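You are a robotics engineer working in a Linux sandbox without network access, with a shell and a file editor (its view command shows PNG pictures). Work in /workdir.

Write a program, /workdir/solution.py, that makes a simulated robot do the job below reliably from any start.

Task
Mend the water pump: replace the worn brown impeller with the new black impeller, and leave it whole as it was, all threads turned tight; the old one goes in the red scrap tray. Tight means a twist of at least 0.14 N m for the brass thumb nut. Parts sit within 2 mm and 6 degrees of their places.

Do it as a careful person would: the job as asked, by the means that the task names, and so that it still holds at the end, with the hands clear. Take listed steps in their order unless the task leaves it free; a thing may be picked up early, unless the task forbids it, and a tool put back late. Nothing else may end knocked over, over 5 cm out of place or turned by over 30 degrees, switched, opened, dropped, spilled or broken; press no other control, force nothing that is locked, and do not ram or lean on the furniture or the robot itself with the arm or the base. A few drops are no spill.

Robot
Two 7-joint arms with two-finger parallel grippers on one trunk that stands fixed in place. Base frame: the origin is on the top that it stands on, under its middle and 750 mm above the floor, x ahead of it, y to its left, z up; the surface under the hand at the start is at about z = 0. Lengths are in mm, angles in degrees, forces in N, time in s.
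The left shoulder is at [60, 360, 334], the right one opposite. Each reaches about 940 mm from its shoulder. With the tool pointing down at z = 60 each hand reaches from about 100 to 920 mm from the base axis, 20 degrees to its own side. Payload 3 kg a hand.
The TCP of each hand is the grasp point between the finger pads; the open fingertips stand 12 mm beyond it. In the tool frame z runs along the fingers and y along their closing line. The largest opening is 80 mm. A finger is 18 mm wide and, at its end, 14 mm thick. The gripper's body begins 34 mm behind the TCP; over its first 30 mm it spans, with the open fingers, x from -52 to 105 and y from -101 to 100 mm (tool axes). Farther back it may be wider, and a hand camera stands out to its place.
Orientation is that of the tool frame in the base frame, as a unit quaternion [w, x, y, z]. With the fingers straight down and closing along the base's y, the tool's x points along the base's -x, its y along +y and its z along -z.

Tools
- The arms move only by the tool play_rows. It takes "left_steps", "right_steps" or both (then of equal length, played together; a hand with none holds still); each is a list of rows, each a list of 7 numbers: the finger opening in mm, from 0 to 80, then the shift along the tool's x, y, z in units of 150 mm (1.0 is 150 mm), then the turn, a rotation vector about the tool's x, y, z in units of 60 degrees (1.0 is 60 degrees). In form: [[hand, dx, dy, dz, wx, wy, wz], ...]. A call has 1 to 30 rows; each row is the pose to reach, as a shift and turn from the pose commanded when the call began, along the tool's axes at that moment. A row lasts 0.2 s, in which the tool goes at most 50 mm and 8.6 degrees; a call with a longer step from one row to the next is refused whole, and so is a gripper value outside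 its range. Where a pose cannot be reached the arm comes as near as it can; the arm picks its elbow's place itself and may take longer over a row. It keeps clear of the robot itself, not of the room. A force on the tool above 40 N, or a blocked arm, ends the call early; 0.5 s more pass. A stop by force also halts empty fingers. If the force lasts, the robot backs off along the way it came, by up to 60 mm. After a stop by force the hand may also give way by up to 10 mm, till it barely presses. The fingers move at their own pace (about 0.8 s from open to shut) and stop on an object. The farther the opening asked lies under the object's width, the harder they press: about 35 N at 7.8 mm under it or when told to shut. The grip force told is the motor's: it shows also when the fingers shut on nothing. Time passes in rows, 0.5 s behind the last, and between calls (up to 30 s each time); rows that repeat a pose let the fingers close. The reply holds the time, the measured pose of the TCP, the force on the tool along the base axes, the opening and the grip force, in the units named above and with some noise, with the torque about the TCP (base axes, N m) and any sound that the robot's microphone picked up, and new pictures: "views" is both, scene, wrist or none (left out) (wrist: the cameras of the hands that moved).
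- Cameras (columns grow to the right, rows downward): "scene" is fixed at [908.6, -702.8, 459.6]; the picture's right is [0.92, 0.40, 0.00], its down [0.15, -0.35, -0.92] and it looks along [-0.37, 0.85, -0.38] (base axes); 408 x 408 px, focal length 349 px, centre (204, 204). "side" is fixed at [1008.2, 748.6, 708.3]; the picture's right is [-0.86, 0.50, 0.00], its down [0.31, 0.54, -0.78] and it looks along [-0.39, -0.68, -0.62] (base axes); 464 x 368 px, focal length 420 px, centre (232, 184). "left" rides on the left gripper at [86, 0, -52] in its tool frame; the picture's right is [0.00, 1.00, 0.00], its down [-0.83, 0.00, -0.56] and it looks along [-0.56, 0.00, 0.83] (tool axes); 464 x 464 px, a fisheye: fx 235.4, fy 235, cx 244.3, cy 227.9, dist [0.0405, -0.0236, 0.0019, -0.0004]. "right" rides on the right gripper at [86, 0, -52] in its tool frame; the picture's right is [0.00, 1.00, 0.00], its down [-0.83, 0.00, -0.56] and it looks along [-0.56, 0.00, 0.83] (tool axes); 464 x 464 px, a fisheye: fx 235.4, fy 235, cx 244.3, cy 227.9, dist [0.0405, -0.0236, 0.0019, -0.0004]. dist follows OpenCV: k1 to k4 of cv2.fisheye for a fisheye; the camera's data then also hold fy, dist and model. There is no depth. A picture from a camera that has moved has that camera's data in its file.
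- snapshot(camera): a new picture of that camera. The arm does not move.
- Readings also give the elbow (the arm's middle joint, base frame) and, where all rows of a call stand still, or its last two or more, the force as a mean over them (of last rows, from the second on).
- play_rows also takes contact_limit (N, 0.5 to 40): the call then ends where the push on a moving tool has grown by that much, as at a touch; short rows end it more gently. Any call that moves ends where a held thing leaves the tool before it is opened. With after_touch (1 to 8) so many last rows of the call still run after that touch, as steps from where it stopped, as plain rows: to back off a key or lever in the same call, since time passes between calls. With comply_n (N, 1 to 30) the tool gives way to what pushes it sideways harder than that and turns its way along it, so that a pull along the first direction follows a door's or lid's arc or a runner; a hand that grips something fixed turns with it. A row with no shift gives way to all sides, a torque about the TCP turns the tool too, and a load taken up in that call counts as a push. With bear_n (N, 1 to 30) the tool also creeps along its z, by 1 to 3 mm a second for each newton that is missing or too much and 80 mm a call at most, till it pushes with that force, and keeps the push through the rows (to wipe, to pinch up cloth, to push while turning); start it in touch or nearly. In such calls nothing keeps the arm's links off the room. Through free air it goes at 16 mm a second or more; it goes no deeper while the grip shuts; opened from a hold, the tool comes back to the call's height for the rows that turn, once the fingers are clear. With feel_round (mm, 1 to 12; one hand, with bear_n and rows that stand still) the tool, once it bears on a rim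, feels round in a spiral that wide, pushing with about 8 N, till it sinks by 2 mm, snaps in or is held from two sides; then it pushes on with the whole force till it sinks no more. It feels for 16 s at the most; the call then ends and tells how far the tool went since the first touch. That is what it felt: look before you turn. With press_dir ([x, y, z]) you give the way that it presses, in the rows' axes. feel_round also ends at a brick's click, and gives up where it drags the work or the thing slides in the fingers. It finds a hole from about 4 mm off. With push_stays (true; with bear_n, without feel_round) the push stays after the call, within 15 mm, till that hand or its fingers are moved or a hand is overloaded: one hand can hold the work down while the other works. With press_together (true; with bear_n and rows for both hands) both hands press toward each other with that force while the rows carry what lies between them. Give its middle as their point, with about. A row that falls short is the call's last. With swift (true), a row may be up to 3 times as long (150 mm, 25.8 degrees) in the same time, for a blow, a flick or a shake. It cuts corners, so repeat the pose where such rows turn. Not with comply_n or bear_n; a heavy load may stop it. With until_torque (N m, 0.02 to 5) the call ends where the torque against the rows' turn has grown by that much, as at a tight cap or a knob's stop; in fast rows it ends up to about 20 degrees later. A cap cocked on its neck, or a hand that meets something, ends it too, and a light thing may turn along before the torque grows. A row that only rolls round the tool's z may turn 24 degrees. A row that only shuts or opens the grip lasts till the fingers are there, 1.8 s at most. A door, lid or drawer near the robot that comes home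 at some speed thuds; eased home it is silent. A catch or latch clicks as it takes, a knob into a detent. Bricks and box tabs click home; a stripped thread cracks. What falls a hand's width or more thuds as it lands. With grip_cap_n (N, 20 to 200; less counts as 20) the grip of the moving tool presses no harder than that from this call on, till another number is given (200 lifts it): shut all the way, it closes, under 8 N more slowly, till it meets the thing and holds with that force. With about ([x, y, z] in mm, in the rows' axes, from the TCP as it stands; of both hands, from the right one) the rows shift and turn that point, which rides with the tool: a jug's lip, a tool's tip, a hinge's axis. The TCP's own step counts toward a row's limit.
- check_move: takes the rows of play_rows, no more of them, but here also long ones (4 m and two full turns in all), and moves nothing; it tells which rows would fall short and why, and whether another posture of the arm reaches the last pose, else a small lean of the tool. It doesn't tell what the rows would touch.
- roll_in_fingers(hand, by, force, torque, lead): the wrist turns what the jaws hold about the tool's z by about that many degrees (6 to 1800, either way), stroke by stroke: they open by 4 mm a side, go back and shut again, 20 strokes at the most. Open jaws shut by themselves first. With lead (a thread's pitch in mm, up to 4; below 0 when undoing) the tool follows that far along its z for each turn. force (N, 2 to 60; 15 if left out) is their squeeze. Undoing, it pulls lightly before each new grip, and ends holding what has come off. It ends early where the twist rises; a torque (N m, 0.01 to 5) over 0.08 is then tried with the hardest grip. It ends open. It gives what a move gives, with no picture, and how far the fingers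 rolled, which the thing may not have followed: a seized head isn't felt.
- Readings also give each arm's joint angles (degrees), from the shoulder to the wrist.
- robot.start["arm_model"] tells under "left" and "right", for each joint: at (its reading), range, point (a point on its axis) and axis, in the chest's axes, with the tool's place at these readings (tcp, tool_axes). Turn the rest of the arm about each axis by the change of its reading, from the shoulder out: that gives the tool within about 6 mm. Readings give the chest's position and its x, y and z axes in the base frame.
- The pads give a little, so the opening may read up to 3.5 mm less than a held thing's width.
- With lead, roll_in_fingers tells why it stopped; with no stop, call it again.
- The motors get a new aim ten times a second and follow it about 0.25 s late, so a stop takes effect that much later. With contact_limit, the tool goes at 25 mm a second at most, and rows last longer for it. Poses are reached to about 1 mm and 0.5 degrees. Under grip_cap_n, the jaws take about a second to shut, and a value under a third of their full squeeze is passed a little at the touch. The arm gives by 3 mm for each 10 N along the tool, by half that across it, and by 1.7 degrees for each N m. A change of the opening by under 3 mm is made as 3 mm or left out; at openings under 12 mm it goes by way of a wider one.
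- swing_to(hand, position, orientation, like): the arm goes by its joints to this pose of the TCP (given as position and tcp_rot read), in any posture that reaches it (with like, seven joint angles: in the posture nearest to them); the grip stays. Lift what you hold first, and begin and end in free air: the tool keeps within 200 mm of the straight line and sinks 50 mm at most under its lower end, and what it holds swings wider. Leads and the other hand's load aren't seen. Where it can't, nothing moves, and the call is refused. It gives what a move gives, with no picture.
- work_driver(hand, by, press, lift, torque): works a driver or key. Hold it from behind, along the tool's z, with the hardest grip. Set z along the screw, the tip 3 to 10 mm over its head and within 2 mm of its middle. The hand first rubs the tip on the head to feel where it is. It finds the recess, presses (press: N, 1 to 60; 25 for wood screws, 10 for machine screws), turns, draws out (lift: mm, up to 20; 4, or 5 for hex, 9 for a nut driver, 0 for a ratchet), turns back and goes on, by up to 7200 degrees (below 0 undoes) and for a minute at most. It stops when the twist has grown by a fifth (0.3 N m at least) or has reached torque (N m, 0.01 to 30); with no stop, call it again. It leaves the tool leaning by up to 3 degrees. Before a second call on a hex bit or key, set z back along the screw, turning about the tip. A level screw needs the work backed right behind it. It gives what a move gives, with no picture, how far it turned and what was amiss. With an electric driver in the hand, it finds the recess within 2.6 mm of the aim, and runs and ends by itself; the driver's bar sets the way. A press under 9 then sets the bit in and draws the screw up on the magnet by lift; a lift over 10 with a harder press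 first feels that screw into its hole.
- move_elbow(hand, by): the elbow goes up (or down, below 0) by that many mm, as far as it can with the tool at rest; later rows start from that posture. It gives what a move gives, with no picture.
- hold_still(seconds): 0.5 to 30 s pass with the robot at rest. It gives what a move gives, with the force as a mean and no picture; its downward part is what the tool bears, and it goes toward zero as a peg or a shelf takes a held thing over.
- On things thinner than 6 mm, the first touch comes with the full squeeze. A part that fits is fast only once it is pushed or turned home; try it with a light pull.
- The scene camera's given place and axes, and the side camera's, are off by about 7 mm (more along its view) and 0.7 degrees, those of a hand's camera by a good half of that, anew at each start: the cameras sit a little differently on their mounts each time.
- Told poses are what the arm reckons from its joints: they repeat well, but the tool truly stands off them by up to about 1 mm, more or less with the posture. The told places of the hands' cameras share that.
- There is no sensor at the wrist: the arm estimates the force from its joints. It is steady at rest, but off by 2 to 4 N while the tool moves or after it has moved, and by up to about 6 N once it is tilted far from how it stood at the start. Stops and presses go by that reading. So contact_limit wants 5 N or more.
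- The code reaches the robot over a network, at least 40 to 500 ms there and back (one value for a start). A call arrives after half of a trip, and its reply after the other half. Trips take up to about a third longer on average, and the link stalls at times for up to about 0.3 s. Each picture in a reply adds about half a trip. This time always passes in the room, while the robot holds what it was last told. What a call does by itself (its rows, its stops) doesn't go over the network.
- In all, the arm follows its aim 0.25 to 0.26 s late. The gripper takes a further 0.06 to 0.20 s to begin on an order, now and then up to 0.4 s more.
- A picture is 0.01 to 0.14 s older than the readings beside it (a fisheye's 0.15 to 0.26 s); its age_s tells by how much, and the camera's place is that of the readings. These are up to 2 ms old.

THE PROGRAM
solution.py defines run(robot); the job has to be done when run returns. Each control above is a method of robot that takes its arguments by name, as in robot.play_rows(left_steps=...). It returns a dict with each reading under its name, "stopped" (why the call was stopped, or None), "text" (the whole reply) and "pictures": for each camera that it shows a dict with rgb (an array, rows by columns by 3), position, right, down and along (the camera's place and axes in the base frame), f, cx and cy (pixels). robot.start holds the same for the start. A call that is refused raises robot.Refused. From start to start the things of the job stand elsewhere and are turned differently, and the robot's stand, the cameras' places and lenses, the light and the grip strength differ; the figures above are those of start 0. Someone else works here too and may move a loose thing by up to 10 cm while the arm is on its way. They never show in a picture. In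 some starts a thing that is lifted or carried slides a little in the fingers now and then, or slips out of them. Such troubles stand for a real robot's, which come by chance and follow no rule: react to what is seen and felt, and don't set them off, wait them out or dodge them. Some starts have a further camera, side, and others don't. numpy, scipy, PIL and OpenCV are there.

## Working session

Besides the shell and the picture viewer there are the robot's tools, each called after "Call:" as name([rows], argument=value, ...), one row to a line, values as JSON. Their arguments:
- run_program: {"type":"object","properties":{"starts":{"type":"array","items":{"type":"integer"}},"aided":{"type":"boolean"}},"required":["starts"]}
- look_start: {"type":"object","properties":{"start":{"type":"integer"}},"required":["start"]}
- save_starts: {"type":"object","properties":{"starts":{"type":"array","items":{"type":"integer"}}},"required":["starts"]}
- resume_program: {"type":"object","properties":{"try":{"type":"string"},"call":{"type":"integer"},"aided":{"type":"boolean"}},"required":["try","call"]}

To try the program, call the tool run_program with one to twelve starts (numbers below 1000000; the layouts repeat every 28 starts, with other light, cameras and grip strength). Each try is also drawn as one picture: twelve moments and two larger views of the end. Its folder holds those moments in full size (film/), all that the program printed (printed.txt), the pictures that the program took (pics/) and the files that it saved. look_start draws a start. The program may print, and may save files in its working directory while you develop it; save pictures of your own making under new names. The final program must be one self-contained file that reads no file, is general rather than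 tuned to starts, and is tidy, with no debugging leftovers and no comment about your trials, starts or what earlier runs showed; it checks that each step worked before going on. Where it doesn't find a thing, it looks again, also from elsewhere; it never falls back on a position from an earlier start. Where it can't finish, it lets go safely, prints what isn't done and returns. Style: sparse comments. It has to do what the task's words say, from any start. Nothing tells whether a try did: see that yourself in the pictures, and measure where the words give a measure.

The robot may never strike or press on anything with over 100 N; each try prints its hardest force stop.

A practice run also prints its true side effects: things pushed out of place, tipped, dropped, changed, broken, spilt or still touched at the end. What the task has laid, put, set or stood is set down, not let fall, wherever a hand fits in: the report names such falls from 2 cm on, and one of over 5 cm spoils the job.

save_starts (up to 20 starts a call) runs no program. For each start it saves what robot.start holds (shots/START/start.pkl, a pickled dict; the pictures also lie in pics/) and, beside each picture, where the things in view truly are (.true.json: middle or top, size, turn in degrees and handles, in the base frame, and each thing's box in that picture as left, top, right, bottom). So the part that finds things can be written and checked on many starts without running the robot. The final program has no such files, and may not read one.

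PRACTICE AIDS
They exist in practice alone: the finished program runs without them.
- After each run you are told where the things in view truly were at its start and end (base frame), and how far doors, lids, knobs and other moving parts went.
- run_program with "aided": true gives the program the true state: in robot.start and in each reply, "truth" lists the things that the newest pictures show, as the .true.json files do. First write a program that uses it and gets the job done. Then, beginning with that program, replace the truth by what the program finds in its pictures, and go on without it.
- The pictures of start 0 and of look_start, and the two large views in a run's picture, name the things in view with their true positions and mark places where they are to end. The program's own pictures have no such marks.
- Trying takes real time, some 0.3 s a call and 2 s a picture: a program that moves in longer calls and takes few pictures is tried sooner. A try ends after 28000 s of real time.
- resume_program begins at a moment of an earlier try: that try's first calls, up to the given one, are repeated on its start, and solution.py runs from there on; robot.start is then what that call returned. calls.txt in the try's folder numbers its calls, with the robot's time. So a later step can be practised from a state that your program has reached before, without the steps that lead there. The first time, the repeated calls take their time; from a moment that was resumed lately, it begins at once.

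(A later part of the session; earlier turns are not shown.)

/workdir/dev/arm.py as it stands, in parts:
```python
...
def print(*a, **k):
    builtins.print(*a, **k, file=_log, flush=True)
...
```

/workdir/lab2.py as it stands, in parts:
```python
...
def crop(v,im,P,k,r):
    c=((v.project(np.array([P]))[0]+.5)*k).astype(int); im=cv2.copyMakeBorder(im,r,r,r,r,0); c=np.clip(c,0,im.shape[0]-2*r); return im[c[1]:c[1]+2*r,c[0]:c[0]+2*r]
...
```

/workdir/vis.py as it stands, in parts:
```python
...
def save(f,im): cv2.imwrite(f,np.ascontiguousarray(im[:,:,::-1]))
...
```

Call:
run_program(starts=[421,420,422,423,425,427,429,431,432,435,440,446])

```text
start 421: the program ran to its end; ended at 1124 s after 521 calls; force stops 1, the hardest at 40 N; side effects: none; picture: runs/037_start421/film.png
truly, at the start (base frame, mm): water pump base middle [408.0, -4.0, 63.0], turned 73.0 degrees; black impeller middle [709.0, -316.0, 18.0], turned -79.0 degrees; cream pump housing middle [408.0, -4.0, 59.0], turned 73.0 degrees; blue slinger ring middle [408.0, -4.0, 81.0], turned 73.0 degrees; brass thumb nut middle [355.0, -40.0, 59.0], turned 73.0 degrees; brass thumb nut middle [385.0, 55.0, 59.0], turned 73.0 degrees; brass thumb nut middle [432.0, -64.0, 59.0], turned 73.0 degrees; brass thumb nut middle [461.0, 31.0, 59.0], turned 73.0 degrees; red scrap tray top [550.0, 316.0, 4.0], turned 91.0 degrees; pump board middle [445.0, -300.0, 5.0], turned 90.0 degrees; new part board middle [645.0, -295.0, 11.0], turned 90.0 degrees; red scrap tray middle [550.0, 316.0, 15.0], turned 91.0 degrees
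truly, at the end (base frame, mm): water pump base middle [408.0, -4.0, 63.0], turned 73.0 degrees; black impeller middle [409.0, -3.0, 53.0], turned 12.0 degrees; cream pump housing middle [409.0, -3.0, 58.0], turned 73.0 degrees; blue slinger ring middle [408.0, -3.0, 80.0], turned 64.0 degrees; brass thumb nut middle [355.0, -39.0, 59.0], turned -20.0 degrees; brass thumb nut middle [385.0, 56.0, 59.0], turned -40.0 degrees; brass thumb nut middle [432.0, -63.0, 59.0], turned 95.0 degrees; brass thumb nut middle [462.0, 32.0, 59.0], turned -132.0 degrees; worn brown impeller middle [554.0, 317.0, 15.0], turned 61.0 degrees; red scrap tray top [550.0, 316.0, 4.0], turned 91.0 degrees; red scrap tray middle [550.0, 316.0, 15.0], turned 91.0 degrees; pump board middle [445.0, -300.0, 5.0], turned 90.0 degrees
truly, parts that move: plug tester hood turns from 0 (shut) to 100 (open) degrees: -0 at the start, -0 to -0 on the way, -0 at the end; spark plug tester test key slides from 0 (shut) to 2 (open) mm: -0 at the start, -0 to -0 on the way, -0 at the end

start 420: the program ran to its end; ended at 1147 s after 515 calls; force stops 0; side effects: none; picture: runs/037_start420/film.png
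truly, at the start (base frame, mm): water pump base middle [440.0, 137.0, 63.0], turned 139.0 degrees; black impeller middle [695.0, -199.0, 20.0], turned -130.0 degrees; cream pump housing middle [440.0, 137.0, 59.0], turned 139.0 degrees; blue slinger ring middle [440.0, 137.0, 81.0], turned 139.0 degrees; brass thumb nut middle [451.0, 74.0, 59.0], turned 139.0 degrees; brass thumb nut middle [376.0, 139.0, 59.0], turned 139.0 degrees; brass thumb nut middle [504.0, 134.0, 59.0], turned 139.0 degrees; brass thumb nut middle [428.0, 200.0, 59.0], turned 139.0 degrees; red scrap tray top [538.0, 387.0, 4.0], turned 91.0 degrees; red scrap tray middle [538.0, 387.0, 15.0], turned 91.0 degrees; pump board middle [445.0, -200.0, 5.0], turned 90.0 degrees; water pump leaflet middle [183.0, -18.0, 133.0], turned 88.0 degrees; new part board middle [648.0, -199.0, 11.0], turned 88.0 degrees
truly, at the end (base frame, mm): water pump base middle [439.0, 136.0, 63.0], turned 139.0 degrees; black impeller middle [439.0, 136.0, 53.0], turned 17.0 degrees; cream pump housing middle [438.0, 136.0, 58.0], turned 139.0 degrees; blue slinger ring middle [439.0, 136.0, 80.0], turned 139.0 degrees; brass thumb nut middle [450.0, 73.0, 59.0], turned 122.0 degrees; brass thumb nut middle [375.0, 139.0, 59.0], turned 114.0 degrees; brass thumb nut middle [503.0, 133.0, 59.0], turned 157.0 degrees; brass thumb nut middle [428.0, 199.0, 59.0], turned -98.0 degrees; worn brown impeller middle [538.0, 388.0, 15.0], turned 59.0 degrees; red scrap tray top [538.0, 387.0, 4.0], turned 91.0 degrees; used spark plug middle [426.0, 745.0, 45.0], turned 0.0 degrees; used spark plug middle [390.0, 745.0, 45.0], turned 0.0 degrees; red scrap tray middle [538.0, 387.0, 15.0], turned 91.0 degrees;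 spark plug block middle [426.0, 745.0, 15.0], turned 0.0 degrees; trolling motor tiller middle [344.0, -813.0, 56.0], turned to -35.0 degrees (shut -35.0, open 35.0)
truly, parts that move: trolling motor tiller turns from -35 (shut) to 35 (open) degrees: -35 at the start, -35 to -35 on the way, -35 at the end

start 422: the program ran to its end; ended at 1187 s after 521 calls; force stops 0; side effects: none; picture: runs/037_start422/film.png
truly, at the start (base frame, mm): water pump base middle [456.0, 7.0, 63.0], turned 26.0 degrees; black impeller middle [697.0, -334.0, 20.0], turned 68.0 degrees; cream pump housing middle [456.0, 7.0, 59.0], turned 26.0 degrees; blue slinger ring middle [456.0, 7.0, 81.0], turned 26.0 degrees; brass thumb nut middle [394.0, 21.0, 59.0], turned 26.0 degrees; brass thumb nut middle [484.0, 64.0, 59.0], turned 26.0 degrees; brass thumb nut middle [429.0, -51.0, 59.0], turned 26.0 degrees; brass thumb nut middle [519.0, -7.0, 59.0], turned 26.0 degrees; red scrap tray top [563.0, 305.0, 4.0], turned 87.0 degrees; red scrap tray middle [563.0, 305.0, 15.0], turned 87.0 degrees; new part board middle [645.0, -295.0, 11.0], turned 90.0 degrees; pump board middle [445.0, -300.0, 5.0], turned 90.0 degrees
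truly, at the end (base frame, mm): water pump base middle [454.0, 6.0, 63.0], turned 25.0 degrees; black impeller middle [454.0, 7.0, 53.0], turned 84.0 degrees; cream pump housing middle [454.0, 7.0, 58.0], turned 25.0 degrees; blue slinger ring middle [454.0, 7.0, 80.0], turned 24.0 degrees; brass thumb nut middle [392.0, 22.0, 59.0], turned 31.0 degrees; brass thumb nut middle [483.0, 64.0, 59.0], turned -79.0 degrees; brass thumb nut middle [425.0, -51.0, 59.0], turned -69.0 degrees; brass thumb nut middle [516.0, -9.0, 59.0], turned -123.0 degrees; worn brown impeller middle [564.0, 307.0, 15.0], turned 60.0 degrees; red scrap tray top [563.0, 305.0, 4.0], turned 87.0 degrees; used spark plug middle [426.0, 645.0, 45.0], turned 0.0 degrees; used spark plug middle [390.0, 645.0, 45.0], turned 0.0 degrees; spark plug block middle [426.0, 645.0, 15.0], turned 0.0 degrees; plug tester hood middle [182.0, 750.0, 127.0], turned to -0.0 degrees (shut 0.0, open 100.0); invoice pad middle [480.0, 800.0, 4.0], turned 90.0 degrees; pump board middle [445.0, -300.0, 5.0], turned 90.0 degrees
truly, parts that move: plug tester hood turns from 0 (shut) to 100 (open) degrees: -0 at the start, -0 to -0 on the way, -0 at the end; spark plug tester test key slides from 0 (shut) to 2 (open) mm: -0 at the start, -0 to -0 on the way, -0 at the end

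start 423: the program ran to its end; ended at 1195 s after 540 calls; force stops 0; side effects: none; picture: runs/037_start423/film.png
truly, at the start (base frame, mm): water pump base middle [458.0, 127.0, 63.0], turned 46.0 degrees; black impeller middle [691.0, -207.0, 20.0], turned -74.0 degrees; cream pump housing middle [458.0, 127.0, 59.0], turned 46.0 degrees; blue slinger ring middle [458.0, 127.0, 81.0], turned 46.0 degrees; brass thumb nut middle [394.0, 119.0, 59.0], turned 46.0 degrees; brass thumb nut middle [464.0, 190.0, 59.0], turned 46.0 degrees; brass thumb nut middle [452.0, 63.0, 59.0], turned 46.0 degrees; brass thumb nut middle [522.0, 135.0, 59.0], turned 46.0 degrees; red scrap tray top [543.0, 355.0, 4.0], turned 92.0 degrees; new part board middle [657.0, -195.0, 11.0], turned 88.0 degrees; red scrap tray middle [543.0, 355.0, 15.0], turned 92.0 degrees; pump board middle [445.0, -200.0, 5.0], turned 90.0 degrees
truly, at the end (base frame, mm): water pump base middle [458.0, 126.0, 63.0], turned 46.0 degrees; black impeller middle [459.0, 126.0, 53.0], turned -15.0 degrees; cream pump housing middle [459.0, 126.0, 58.0], turned 46.0 degrees; blue slinger ring middle [459.0, 126.0, 80.0], turned 47.0 degrees; brass thumb nut middle [395.0, 118.0, 59.0], turned 172.0 degrees; brass thumb nut middle [465.0, 190.0, 59.0], turned 47.0 degrees; brass thumb nut middle [452.0, 63.0, 59.0], turned -6.0 degrees; brass thumb nut middle [522.0, 134.0, 59.0], turned -125.0 degrees; worn brown impeller middle [546.0, 352.0, 15.0], turned 60.0 degrees; red scrap tray top [543.0, 355.0, 4.0], turned 92.0 degrees; used spark plug middle [426.0, 745.0, 45.0], turned 0.0 degrees; used spark plug middle [390.0, 745.0, 45.0], turned 0.0 degrees; spark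 plug block middle [426.0, 745.0, 15.0], turned 0.0 degrees; red scrap tray middle [543.0, 355.0, 15.0], turned 92.0 degrees; trolling motor tiller middle [344.0, -813.0, 56.0], turned to -35.0 degrees (shut -35.0, open 35.0)
truly, parts that move: trolling motor tiller turns from -35 (shut) to 35 (open) degrees: -35 at the start, -35 to -35 on the way, -35 at the end

start 425: the program ran to its end; ended at 1133 s after 567 calls; force stops 0; side effects: none; picture: runs/037_start425/film.png
truly, at the start (base frame, mm): water pump base middle [517.0, 7.0, 63.0], turned 102.0 degrees; black impeller middle [709.0, -291.0, 20.0], turned -85.0 degrees; cream pump housing middle [517.0, 7.0, 59.0], turned 102.0 degrees; blue slinger ring middle [517.0, 7.0, 81.0], turned 102.0 degrees; brass thumb nut middle [489.0, -51.0, 59.0], turned 102.0 degrees; brass thumb nut middle [467.0, 47.0, 59.0], turned 102.0 degrees; brass thumb nut middle [567.0, -33.0, 59.0], turned 102.0 degrees; brass thumb nut middle [545.0, 64.0, 59.0], turned 102.0 degrees; red scrap tray top [552.0, 231.0, 4.0], turned 89.0 degrees; new part board middle [662.0, -334.0, 11.0], turned 84.0 degrees; red scrap tray middle [552.0, 231.0, 15.0], turned 89.0 degrees; pump board middle [445.0, -350.0, 5.0], turned 90.0 degrees; water pump leaflet middle [194.0, 9.0, 133.0], turned 97.0 degrees
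truly, at the end (base frame, mm): water pump base middle [516.0, 6.0, 63.0], turned 102.0 degrees; black impeller middle [516.0, 6.0, 53.0], turned 41.0 degrees; cream pump housing middle [517.0, 6.0, 58.0], turned 102.0 degrees; blue slinger ring middle [516.0, 6.0, 80.0], turned 90.0 degrees; brass thumb nut middle [488.0, -51.0, 59.0], turned 160.0 degrees; brass thumb nut middle [467.0, 46.0, 59.0], turned -152.0 degrees; brass thumb nut middle [566.0, -34.0, 59.0], turned 168.0 degrees; brass thumb nut middle [545.0, 63.0, 59.0], turned -82.0 degrees; worn brown impeller middle [552.0, 232.0, 15.0], turned 60.0 degrees; red scrap tray top [552.0, 231.0, 4.0], turned 89.0 degrees; used spark plug middle [426.0, 595.0, 45.0], turned 0.0 degrees; used spark plug middle [390.0, 595.0, 45.0], turned 0.0 degrees; spark plug block middle [426.0, 595.0, 15.0], turned 0.0 degrees; invoice pad middle [480.0, 750.0, 4.0], turned 90.0 degrees; plug tester hood middle [182.0, 700.0, 127.0], turned to -0.0 degrees (shut 0.0, open 100.0); pump board middle [445.0, -350.0, 5.0], turned 90.0 degrees
truly, parts that move: plug tester hood turns from 0 (shut) to 100 (open) degrees: -0 at the start, -0 to -0 on the way, -0 at the end; spark plug tester test key slides from 0 (shut) to 2 (open) mm: -0 at the start, -0 to -0 on the way, -0 at the end

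start 427: the program ran to its end; ended at 1278 s after 557 calls; force stops 0; side effects: none; picture: runs/037_start427/film.png
truly, at the start (base frame, mm): water pump base middle [448.0, 95.0, 63.0], turned 101.0 degrees; black impeller middle [677.0, -282.0, 19.0], turned -106.0 degrees; cream pump housing middle [448.0, 95.0, 59.0], turned 101.0 degrees; blue slinger ring middle [448.0, 95.0, 81.0], turned 101.0 degrees; brass thumb nut middle [418.0, 39.0, 59.0], turned 101.0 degrees; brass thumb nut middle [399.0, 137.0, 59.0], turned 101.0 degrees; brass thumb nut middle [497.0, 54.0, 59.0], turned 101.0 degrees; brass thumb nut middle [478.0, 152.0, 59.0], turned 101.0 degrees; red scrap tray top [533.0, 389.0, 4.0], turned 92.0 degrees; red scrap tray middle [533.0, 389.0, 15.0], turned 92.0 degrees; new part board middle [660.0, -212.0, 11.0], turned 78.0 degrees; pump board middle [445.0, -250.0, 5.0], turned 90.0 degrees; water pump leaflet middle [198.0, 77.0, 133.0], turned 90.0 degrees
truly, at the end (base frame, mm): water pump base middle [447.0, 94.0, 63.0], turned 101.0 degrees; black impeller middle [447.0, 95.0, 53.0], turned -79.0 degrees; cream pump housing middle [447.0, 95.0, 58.0], turned 101.0 degrees; blue slinger ring middle [446.0, 94.0, 80.0], turned 101.0 degrees; brass thumb nut middle [417.0, 38.0, 59.0], turned -126.0 degrees; brass thumb nut middle [398.0, 136.0, 59.0], turned -98.0 degrees; brass thumb nut middle [496.0, 53.0, 59.0], turned 30.0 degrees; brass thumb nut middle [477.0, 151.0, 59.0], turned -32.0 degrees; worn brown impeller middle [538.0, 389.0, 15.0], turned 60.0 degrees; red scrap tray top [533.0, 389.0, 4.0], turned 92.0 degrees; used spark plug middle [426.0, 695.0, 45.0], turned 0.0 degrees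; used spark plug middle [390.0, 695.0, 45.0], turned 0.0 degrees; spark plug block middle [426.0, 695.0, 15.0], turned 0.0 degrees; red scrap tray middle [533.0, 389.0, 15.0], turned 92.0 degrees; trolling motor tiller middle [344.0, -863.0, 56.0], turned to -35.0 degrees (shut -35.0, open 35.0); plug tester hood middle [182.0, 800.0, 127.0], turned to -0.0 degrees (shut 0.0, open 100.0)
truly, parts that move: trolling motor tiller turns from -35 (shut) to 35 (open) degrees: -35 at the start, -35 to -35 on the way, -35 at the end; plug tester hood turns from 0 (shut) to 100 (open) degrees: -0 at the start, -0 to -0 on the way, -0 at the end

start 429: the program ran to its end; ended at 1058 s after 516 calls; force stops 0; side effects: none; picture: runs/037_start429/film.png
truly, at the start (base frame, mm): water pump base middle [501.0, -29.0, 63.0], turned 97.0 degrees; black impeller middle [690.0, -240.0, 20.0], turned 2.0 degrees; cream pump housing middle [501.0, -29.0, 59.0], turned 97.0 degrees; blue slinger ring middle [501.0, -29.0, 81.0], turned 97.0 degrees; brass thumb nut middle [468.0, -84.0, 59.0], turned 97.0 degrees; brass thumb nut middle [455.0, 15.0, 59.0], turned 97.0 degrees; brass thumb nut middle [547.0, -74.0, 59.0], turned 97.0 degrees; brass thumb nut middle [534.0, 26.0, 59.0], turned 97.0 degrees; red scrap tray top [539.0, 283.0, 4.0], turned 91.0 degrees; pump board middle [445.0, -300.0, 5.0], turned 90.0 degrees; new part board middle [646.0, -284.0, 11.0], turned 90.0 degrees; red scrap tray middle [539.0, 283.0, 15.0], turned 91.0 degrees
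truly, at the end (base frame, mm): water pump base middle [500.0, -29.0, 63.0], turned 97.0 degrees; black impeller middle [500.0, -29.0, 53.0], turned 96.0 degrees; cream pump housing middle [500.0, -30.0, 58.0], turned 97.0 degrees; blue slinger ring middle [500.0, -29.0, 80.0], turned 97.0 degrees; brass thumb nut middle [467.0, -84.0, 59.0], turned 142.0 degrees; brass thumb nut middle [454.0, 16.0, 59.0], turned 93.0 degrees; brass thumb nut middle [546.0, -74.0, 59.0], turned 157.0 degrees; brass thumb nut middle [534.0, 26.0, 59.0], turned 23.0 degrees; worn brown impeller middle [542.0, 284.0, 15.0], turned 60.0 degrees; red scrap tray top [539.0, 282.0, 4.0], turned 91.0 degrees; used spark plug middle [426.0, 645.0, 45.0], turned 0.0 degrees; used spark plug middle [390.0, 645.0, 45.0], turned 0.0 degrees; spark plug block middle [426.0, 645.0, 15.0], turned 0.0 degrees; plug tester hood middle [182.0, 750.0, 127.0], turned to -0.0 degrees (shut 0.0, open 100.0); invoice pad middle [480.0, 800.0, 4.0], turned 90.0 degrees; pump board middle [445.0, -300.0, 5.0], turned 90.0 degrees
truly, parts that move: plug tester hood turns from 0 (shut) to 100 (open) degrees: -0 at the start, -0 to -0 on the way, -0 at the end; spark plug tester test key slides from 0 (shut) to 2 (open) mm: -0 at the start, -0 to -0 on the way, -0 at the end

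start 431: the program ran to its end; ended at 1097 s after 491 calls; force stops 0; side effects: none; picture: runs/037_start431/film.png
truly, at the start (base frame, mm): water pump base middle [457.0, 31.0, 63.0], turned 68.0 degrees; black impeller middle [697.0, -293.0, 20.0], turned 75.0 degrees; cream pump housing middle [457.0, 31.0, 59.0], turned 68.0 degrees; blue slinger ring middle [457.0, 31.0, 81.0], turned 68.0 degrees; brass thumb nut middle [401.0, 0.0, 59.0], turned 68.0 degrees; brass thumb nut middle [439.0, 92.0, 59.0], turned 68.0 degrees; brass thumb nut middle [475.0, -31.0, 59.0], turned 68.0 degrees; brass thumb nut middle [513.0, 62.0, 59.0], turned 68.0 degrees; red scrap tray top [551.0, 270.0, 4.0], turned 89.0 degrees; new part board middle [645.0, -295.0, 11.0], turned 90.0 degrees; red scrap tray middle [551.0, 270.0, 15.0], turned 89.0 degrees; pump board middle [445.0, -300.0, 5.0], turned 90.0 degrees
truly, at the end (base frame, mm): water pump base middle [456.0, 30.0, 63.0], turned 67.0 degrees; black impeller middle [457.0, 30.0, 53.0], turned 127.0 degrees; cream pump housing middle [456.0, 29.0, 58.0], turned 67.0 degrees; blue slinger ring middle [457.0, 30.0, 80.0], turned 67.0 degrees; brass thumb nut middle [400.0, -1.0, 59.0], turned -73.0 degrees; brass thumb nut middle [439.0, 92.0, 59.0], turned 178.0 degrees; brass thumb nut middle [474.0, -32.0, 59.0], turned -90.0 degrees; brass thumb nut middle [512.0, 61.0, 59.0], turned -85.0 degrees; worn brown impeller middle [554.0, 269.0, 15.0], turned 60.0 degrees; red scrap tray top [551.0, 270.0, 4.0], turned 89.0 degrees; used spark plug middle [426.0, 645.0, 45.0], turned 0.0 degrees; used spark plug middle [390.0, 645.0, 45.0], turned 0.0 degrees; spark plug block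 middle [426.0, 645.0, 15.0], turned 0.0 degrees; plug tester hood middle [182.0, 750.0, 127.0], turned to -0.0 degrees (shut 0.0, open 100.0); invoice pad middle [480.0, 800.0, 4.0], turned 90.0 degrees; spark plug tester test key middle [266.0, 772.0, 50.0], slid to -0.0 (shut 0.0, open 2.0)
truly, parts that move: plug tester hood turns from 0 (shut) to 100 (open) degrees: -0 at the start, -0 to -0 on the way, -0 at the end; spark plug tester test key slides from 0 (shut) to 2 (open) mm: -0 at the start, -0 to -0 on the way, -0 at the end

start 432: the program ran to its end; ended at 1230 s after 535 calls; force stops 0; side effects: none; picture: runs/037_start432/film.png
truly, at the start (base frame, mm): water pump base middle [455.0, 109.0, 63.0], turned 65.0 degrees; black impeller middle [649.0, -131.0, 19.0], turned 127.0 degrees; cream pump housing middle [455.0, 109.0, 59.0], turned 65.0 degrees; blue slinger ring middle [455.0, 109.0, 81.0], turned 65.0 degrees; brass thumb nut middle [397.0, 80.0, 59.0], turned 65.0 degrees; brass thumb nut middle [439.0, 171.0, 59.0], turned 65.0 degrees; brass thumb nut middle [470.0, 47.0, 59.0], turned 65.0 degrees; brass thumb nut middle [512.0, 138.0, 59.0], turned 65.0 degrees; red scrap tray top [536.0, 440.0, 4.0], turned 91.0 degrees; pump board middle [445.0, -200.0, 5.0], turned 90.0 degrees; new part board middle [657.0, -197.0, 11.0], turned 91.0 degrees; red scrap tray middle [536.0, 440.0, 15.0], turned 91.0 degrees; water pump leaflet middle [174.0, 7.0, 133.0], turned 93.0 degrees
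truly, at the end (base frame, mm): water pump base middle [454.0, 109.0, 63.0], turned 65.0 degrees; black impeller middle [454.0, 109.0, 53.0], turned 125.0 degrees; cream pump housing middle [454.0, 109.0, 58.0], turned 66.0 degrees; blue slinger ring middle [454.0, 109.0, 80.0], turned 65.0 degrees; brass thumb nut middle [396.0, 80.0, 59.0], turned 122.0 degrees; brass thumb nut middle [439.0, 171.0, 59.0], turned -138.0 degrees; brass thumb nut middle [469.0, 47.0, 59.0], turned -70.0 degrees; brass thumb nut middle [511.0, 137.0, 59.0], turned 34.0 degrees; worn brown impeller middle [536.0, 441.0, 15.0], turned 60.0 degrees; red scrap tray top [537.0, 440.0, 4.0], turned 91.0 degrees; red scrap tray middle [537.0, 440.0, 15.0], turned 91.0 degrees; used spark plug middle [426.0, 745.0, 45.0], turned 0.0 degrees; used spark plug middle [390.0, 745.0, 45.0], turned 0.0 degrees; spark plug block middle [426.0, 745.0, 15.0], turned 0.0 degrees; trolling motor tiller middle [344.0, -813.0, 56.0], turned to -35.0 degrees (shut -35.0, open 35.0)
truly, parts that move: trolling motor tiller turns from -35 (shut) to 35 (open) degrees: -35 at the start, -35 to -35 on the way, -35 at the end

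start 435: the program ran to its end; ended at 1255 s after 588 calls; force stops 0; side effects: none; picture: runs/037_start435/film.png
truly, at the start (base frame, mm): water pump base middle [440.0, 23.0, 63.0], turned 70.0 degrees; black impeller middle [705.0, -291.0, 20.0], turned 140.0 degrees; cream pump housing middle [440.0, 23.0, 59.0], turned 70.0 degrees; blue slinger ring middle [440.0, 23.0, 81.0], turned 70.0 degrees; brass thumb nut middle [386.0, -11.0, 59.0], turned 70.0 degrees; brass thumb nut middle [419.0, 83.0, 59.0], turned 70.0 degrees; brass thumb nut middle [461.0, -38.0, 59.0], turned 70.0 degrees; brass thumb nut middle [495.0, 56.0, 59.0], turned 70.0 degrees; red scrap tray top [538.0, 286.0, 4.0], turned 91.0 degrees; red scrap tray middle [538.0, 286.0, 15.0], turned 91.0 degrees; new part board middle [663.0, -302.0, 11.0], turned 82.0 degrees; pump board middle [442.0, -327.0, 5.0], turned 90.0 degrees
truly, at the end (base frame, mm): water pump base middle [440.0, 22.0, 63.0], turned 70.0 degrees; black impeller middle [440.0, 22.0, 53.0], turned -170.0 degrees; cream pump housing middle [441.0, 22.0, 58.0], turned 70.0 degrees; blue slinger ring middle [440.0, 22.0, 80.0], turned 70.0 degrees; brass thumb nut middle [385.0, -11.0, 59.0], turned -172.0 degrees; brass thumb nut middle [420.0, 83.0, 59.0], turned 135.0 degrees; brass thumb nut middle [460.0, -39.0, 59.0], turned 136.0 degrees; brass thumb nut middle [495.0, 55.0, 59.0], turned 34.0 degrees; worn brown impeller middle [542.0, 286.0, 15.0], turned 60.0 degrees; red scrap tray top [538.0, 286.0, 4.0], turned 91.0 degrees; used spark plug middle [426.0, 645.0, 45.0], turned 0.0 degrees; used spark plug middle [390.0, 645.0, 45.0], turned 0.0 degrees; spark plug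 block middle [426.0, 645.0, 15.0], turned 0.0 degrees; pump board middle [442.0, -327.0, 5.0], turned 90.0 degrees; plug tester hood middle [182.0, 750.0, 127.0], turned to -0.0 degrees (shut 0.0, open 100.0); invoice pad middle [480.0, 800.0, 4.0], turned 90.0 degrees
truly, parts that move: plug tester hood turns from 0 (shut) to 100 (open) degrees: -0 at the start, -0 to -0 on the way, -0 at the end; spark plug tester test key slides from 0 (shut) to 2 (open) mm: -0 at the start, -0 to -0 on the way, -0 at the end

start 440: the program ran to its end; ended at 995 s after 503 calls; force stops 0; side effects: none; picture: runs/037_start440/film.png
truly, at the start (base frame, mm): water pump base middle [560.0, -14.0, 63.0], turned 120.0 degrees; black impeller middle [701.0, -360.0, 17.0], turned 150.0 degrees; cream pump housing middle [560.0, -14.0, 59.0], turned 120.0 degrees; blue slinger ring middle [560.0, -14.0, 81.0], turned 120.0 degrees; brass thumb nut middle [551.0, -78.0, 59.0], turned 120.0 degrees; brass thumb nut middle [501.0, 9.0, 59.0], turned 120.0 degrees; brass thumb nut middle [620.0, -37.0, 59.0], turned 120.0 degrees; brass thumb nut middle [570.0, 49.0, 59.0], turned 120.0 degrees; red scrap tray top [537.0, 275.0, 4.0], turned 90.0 degrees; red scrap tray middle [537.0, 275.0, 15.0], turned 90.0 degrees; pump board middle [445.0, -300.0, 5.0], turned 90.0 degrees; new part board middle [645.0, -295.0, 11.0], turned 90.0 degrees
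truly, at the end (base frame, mm): water pump base middle [559.0, -15.0, 63.0], turned 120.0 degrees; black impeller middle [559.0, -15.0, 53.0], turned -60.0 degrees; cream pump housing middle [558.0, -15.0, 58.0], turned 120.0 degrees; blue slinger ring middle [559.0, -16.0, 80.0], turned 121.0 degrees; brass thumb nut middle [550.0, -79.0, 59.0], turned -27.0 degrees; brass thumb nut middle [499.0, 8.0, 59.0], turned 7.0 degrees; brass thumb nut middle [619.0, -38.0, 59.0], turned 33.0 degrees; brass thumb nut middle [568.0, 48.0, 59.0], turned 55.0 degrees; worn brown impeller middle [538.0, 276.0, 15.0], turned 59.0 degrees; red scrap tray top [537.0, 275.0, 4.0], turned 90.0 degrees; used spark plug middle [426.0, 645.0, 45.0], turned 0.0 degrees; used spark plug middle [390.0, 645.0, 45.0], turned 0.0 degrees; spark plug block middle [426.0, 645.0, 15.0], turned 0.0 degrees; invoice pad middle [480.0, 800.0, 4.0], turned 90.0 degrees; plug tester hood middle [182.0, 750.0, 127.0], turned to -0.0 degrees (shut 0.0, open 100.0); pump board middle [445.0, -300.0, 5.0], turned 90.0 degrees
truly, parts that move: plug tester hood turns from 0 (shut) to 100 (open) degrees: -0 at the start, -0 to -0 on the way, -0 at the end; spark plug tester test key slides from 0 (shut) to 2 (open) mm: -0 at the start, -0 to -0 on the way, -0 at the end

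start 446: the program ran to its end; ended at 1192 s after 547 calls; force stops 0; side effects: none; picture: runs/037_start446/film.png
truly, at the start (base frame, mm): water pump base middle [477.0, 11.0, 63.0], turned 123.0 degrees; black impeller middle [592.0, -235.0, 20.0], turned 89.0 degrees; cream pump housing middle [477.0, 11.0, 59.0], turned 123.0 degrees; blue slinger ring middle [477.0, 11.0, 81.0], turned 123.0 degrees; brass thumb nut middle [470.0, -52.0, 59.0], turned 123.0 degrees; brass thumb nut middle [416.0, 31.0, 59.0], turned 123.0 degrees; brass thumb nut middle [537.0, -9.0, 59.0], turned 123.0 degrees; brass thumb nut middle [483.0, 75.0, 59.0], turned 123.0 degrees; red scrap tray top [554.0, 275.0, 4.0], turned 90.0 degrees; pump board middle [445.0, -300.0, 5.0], turned 90.0 degrees; new part board middle [661.0, -294.0, 11.0], turned 90.0 degrees; red scrap tray middle [554.0, 275.0, 15.0], turned 90.0 degrees; water pump leaflet middle [167.0, -2.0, 133.0], turned 91.0 degrees
truly, at the end (base frame, mm): water pump base middle [476.0, 11.0, 63.0], turned 123.0 degrees; black impeller middle [476.0, 11.0, 53.0], turned -178.0 degrees; cream pump housing middle [476.0, 11.0, 58.0], turned 123.0 degrees; blue slinger ring middle [475.0, 11.0, 80.0], turned 123.0 degrees; brass thumb nut middle [469.0, -53.0, 59.0], turned 178.0 degrees; brass thumb nut middle [415.0, 31.0, 59.0], turned -173.0 degrees; brass thumb nut middle [537.0, -9.0, 59.0], turned 144.0 degrees; brass thumb nut middle [482.0, 75.0, 59.0], turned 71.0 degrees; worn brown impeller middle [554.0, 274.0, 15.0], turned 60.0 degrees; red scrap tray top [554.0, 275.0, 4.0], turned 90.0 degrees; used spark plug middle [426.0, 645.0, 45.0], turned 0.0 degrees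; used spark plug middle [390.0, 645.0, 45.0], turned 0.0 degrees; spark plug block middle [426.0, 645.0, 15.0], turned 0.0 degrees; plug tester hood middle [182.0, 750.0, 127.0], turned to -0.0 degrees (shut 0.0, open 100.0); invoice pad middle [480.0, 800.0, 4.0], turned 90.0 degrees; spark plug tester test key middle [266.0, 772.0, 50.0], slid to -0.0 (shut 0.0, open 2.0)
truly, parts that move: plug tester hood turns from 0 (shut) to 100 (open) degrees: -0 at the start, -0 to -0 on the way, -0 at the end; spark plug tester test key slides from 0 (shut) to 2 (open) mm: -0 at the start, -0 to -0 on the way, -0 at the end
```

```bash
cd /workdir; cmp solution.py tmp/final_candidate3.py && echo same; for d in runs/037_start*; do cmp -s $d/solution.py solution.py && s=same || s=DIFF; echo "$d $s printed=$(wc -c < $d/printed.txt) holds=$(grep -c hold_still $d/calls.txt) snaps=$(grep -c snapshot $d/calls.txt) :: $(grep hold_still $d/calls.txt | awk '{printf "%s ", $1}')"; done; python3 - <<'E'
import glob, os
from PIL import Image, ImageDraw
W=Image.new('RGB',(4*380,3*380))
for i,d in enumerate(sorted(glob.glob('runs/037_start*'))):
    f=sorted(glob.glob(d+'/pics/*_right.png'),key=lambda f:int(os.path.basename(f).split('_')[0]))[-2]
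    im=Image.open(f).convert('RGB').crop((92,40,392,340)).resize((380,380))
    ImageDraw.Draw(im).text((3,3),d[-3:],fill=(255,255,0)); W.paste(im,((i%4)*380,(i//4)*380))
W.save('tmp/ends037.png')
# the two pictures after each doubtful grip reading
rows=[]
for d in sorted(glob.glob('runs/037_start*')):
    fs=sorted([f for f in glob.glob(d+'/pics/*.png') if not os.path.basename(f).startswith('000')],key=lambda f:int(os.path.basename(f).split('_')[0]))
    L=[l.split() for l in open(d+'/calls.txt')]; snaps=[int(l[0]) for l in L if l[3]=='snapshot']
    for l in L:
        if l[3]=='hold_still':
            n=int(l[0]); k=next(i for i,s in enumerate(snaps) if s>n); rows.append((d[-3:],n,fs[k]))
W=Image.new('RGB',(6*250,((len(rows)+5)//6)*250))
for i,(s,n,f) in enumerate(rows):
    im=Image.open(f).convert('RGB').resize((250,250)); ImageDraw.Draw(im).text((3,3),'%s c%d'%(s,n),fill=(255,255,0)); W.paste(im,((i%6)*250,(i//6)*250))
W.save('tmp/slips037.png'); print(len(rows))
E
grep -n "#" solution.py | cut -c1-150; grep -n "open(\|print(" solution.py | cut -c1-150
```

```text
same
runs/037_start420 same printed=0 holds=0 snaps=73 :: 
runs/037_start421 same printed=0 holds=0 snaps=73 :: 
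runs/037_start422 same printed=0 holds=0 snaps=67 :: 
runs/037_start423 same printed=0 holds=2 snaps=77 :: 86 336 
runs/037_start425 same printed=0 holds=2 snaps=83 :: 372 421 
runs/037_start427 same printed=0 holds=2 snaps=79 :: 85 249 
runs/037_start429 same printed=0 holds=1 snaps=73 :: 240 
runs/037_start431 same printed=0 holds=0 snaps=67 :: 
runs/037_start432 same printed=0 holds=2 snaps=71 :: 190 244 
runs/037_start435 same printed=0 holds=3 snaps=87 :: 85 393 456 
runs/037_start440 same printed=0 holds=0 snaps=67 :: 
runs/037_start446 same printed=0 holds=2 snaps=81 :: 223 466 
14
51:# ---------------------------------------------------------------- things and free room
57:# hold: the TCP's height over the underside; opening, grip: the openings to approach and to hold with (rubber is held
58:# lightly); seat: the underside's height on the pump; period: the turn after which it looks the same (0: round)
64:# upright blocks (u, v, half length, half width, rounding, bottom, top) that make up each thing
133:# ---------------------------------------------------------------- seeing
159:# An edge is (point, normal of its face, way out of that face, normal of a second face). It shows while its own face
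160:# is turned to the camera and the second one is not. An edge without a second face is a marking.
206:# ranges of warmth (red over blue), greenness and lightness, as logarithms
366:# ---------------------------------------------------------------- moving
433:        time.sleep(0.3)  # pictures lag behind the readings
546:# ---------------------------------------------------------------- the job
548:SLANT = 45.0  # the tilt at which the palm passes beside the shaft
595:    # ------------------------------------------------------------ getting about
626:    # ------------------------------------------------------------ finding
794:    # ------------------------------------------------------------ taking and putting
858:        if lean > 15:  # it may roll onto its side, and is then taken at the opposite tilt
929:    # ------------------------------------------------------------ the nuts
1016:    # ------------------------------------------------------------ scrapping and fitting
1103:    # ------------------------------------------------------------ the whole
1170:        print('The pump is not mended:', trouble)
1171:        print('Not done:', ', '.join('%s the %s' % (what, part.name) for what, part in job.steps) or 'the last check')
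```

View /workdir/tmp/ends037.png

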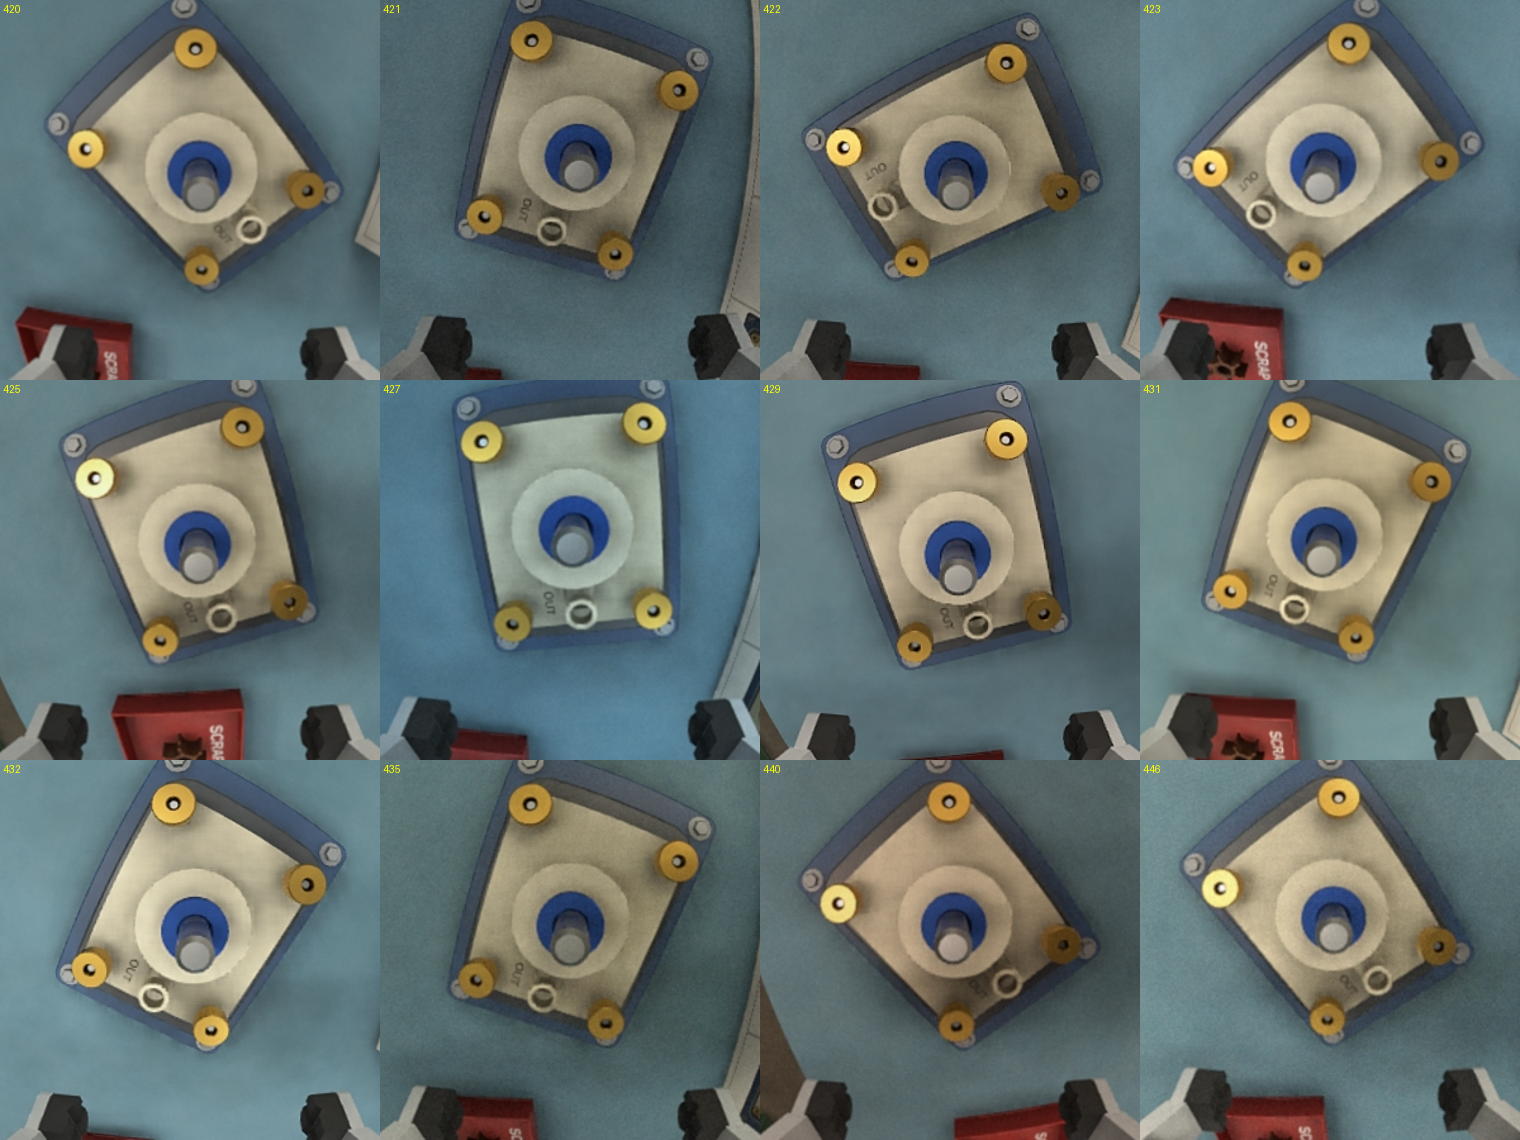

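View /workdir/tmp/slips037.png

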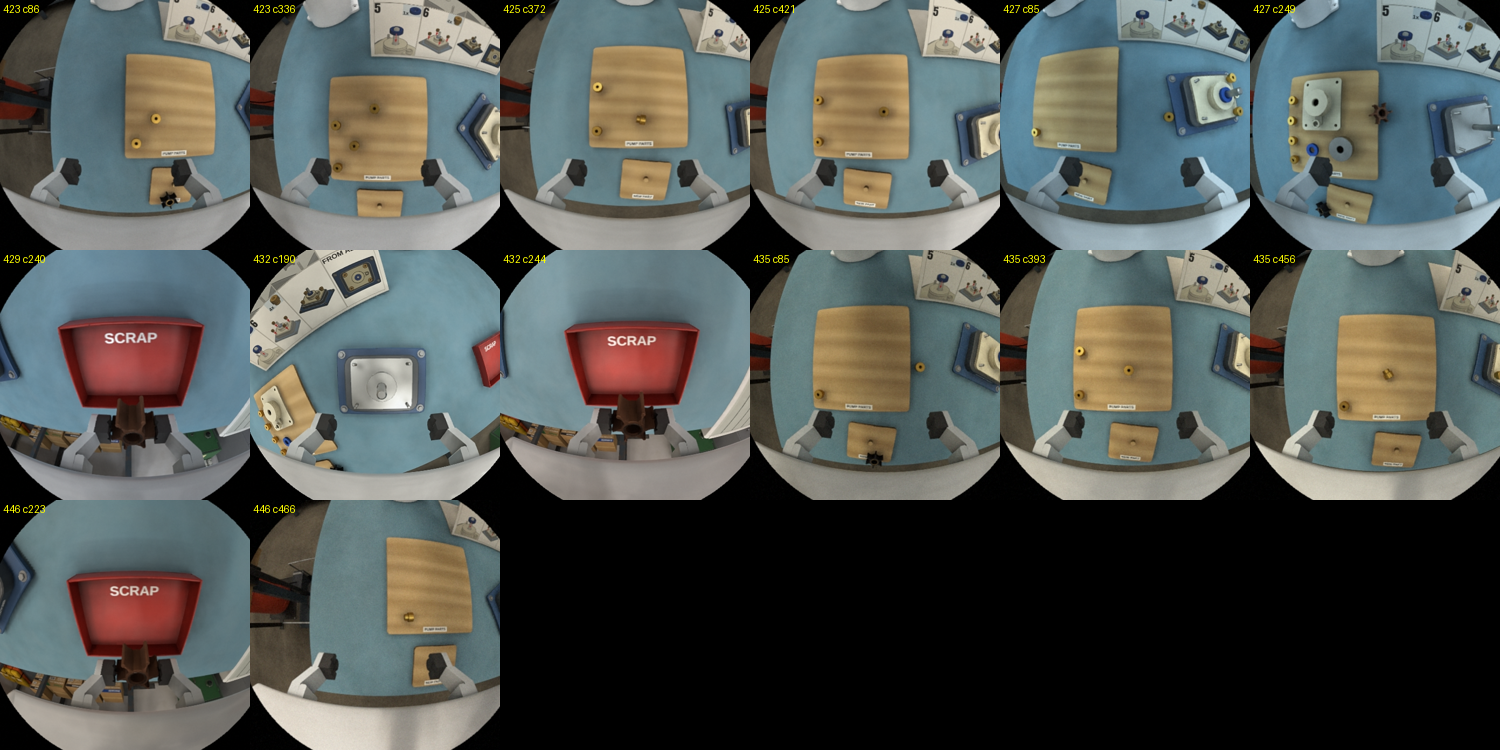

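```bash
cd /workdir; sed -n 178,203p runs/037_start432/calls.txt | awk '{printf "%s %s %s | ", $1,$2,$4} END{print ""}'; python3 - <<'E'
import glob, os
from PIL import Image, ImageDraw
d='runs/037_start432'
fs=sorted([f for f in glob.glob(d+'/pics/*.png') if not os.path.basename(f).startswith('000')],key=lambda f:int(os.path.basename(f).split('_')[0]))
L=[l.split() for l in open(d+'/calls.txt')]; snaps=[int(l[0]) for l in L if l[3]=='snapshot']
k=next(i for i,s in enumerate(snaps) if s>190)
W=Image.new('RGB',(5*300,300))
for i in range(5):
    im=Image.open(fs[k-1+i]).convert('RGB').resize((300,300)); ImageDraw.Draw(im).text((3,3),str(snaps[k-1+i]),fill=(255,255,0)); W.paste(im,(i*300,0))
W.save('tmp/c432.png')
E
cmp solution.py tmp/final_candidate3.py && echo "solution.py is the validated build"
```

```text
178 478.2 play_rows | 179 479.5 play_rows | 180 480.3 snapshot | 181 481.4 check_move | 182 484.5 play_rows | 183 485.2 snapshot | 184 486.6 check_move | 185 487.7 play_rows | 186 489.1 play_rows | 187 491.2 play_rows | 188 493.2 play_rows | 189 494.7 play_rows | 190 496.6 hold_still | 191 498.3 play_rows | 192 499.8 play_rows | 193 503.5 play_rows | 194 504.2 snapshot | 195 509.0 play_rows | 196 509.6 snapshot | 197 514.0 play_rows | 198 514.6 snapshot | 199 518.4 check_move | 200 523.7 play_rows | 201 524.4 snapshot | 202 525.8 check_move | 203 526.9 play_rows | 
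solution.py is the validated build
```

View /workdir/tmp/c432.png

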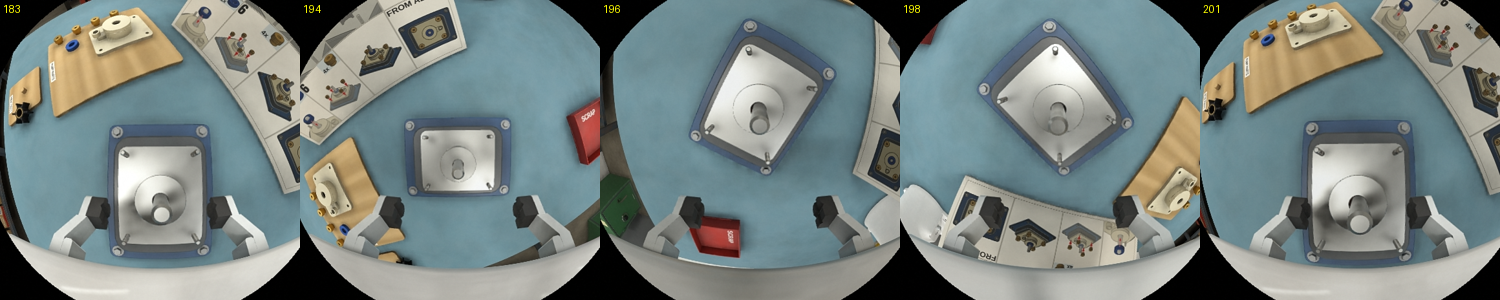

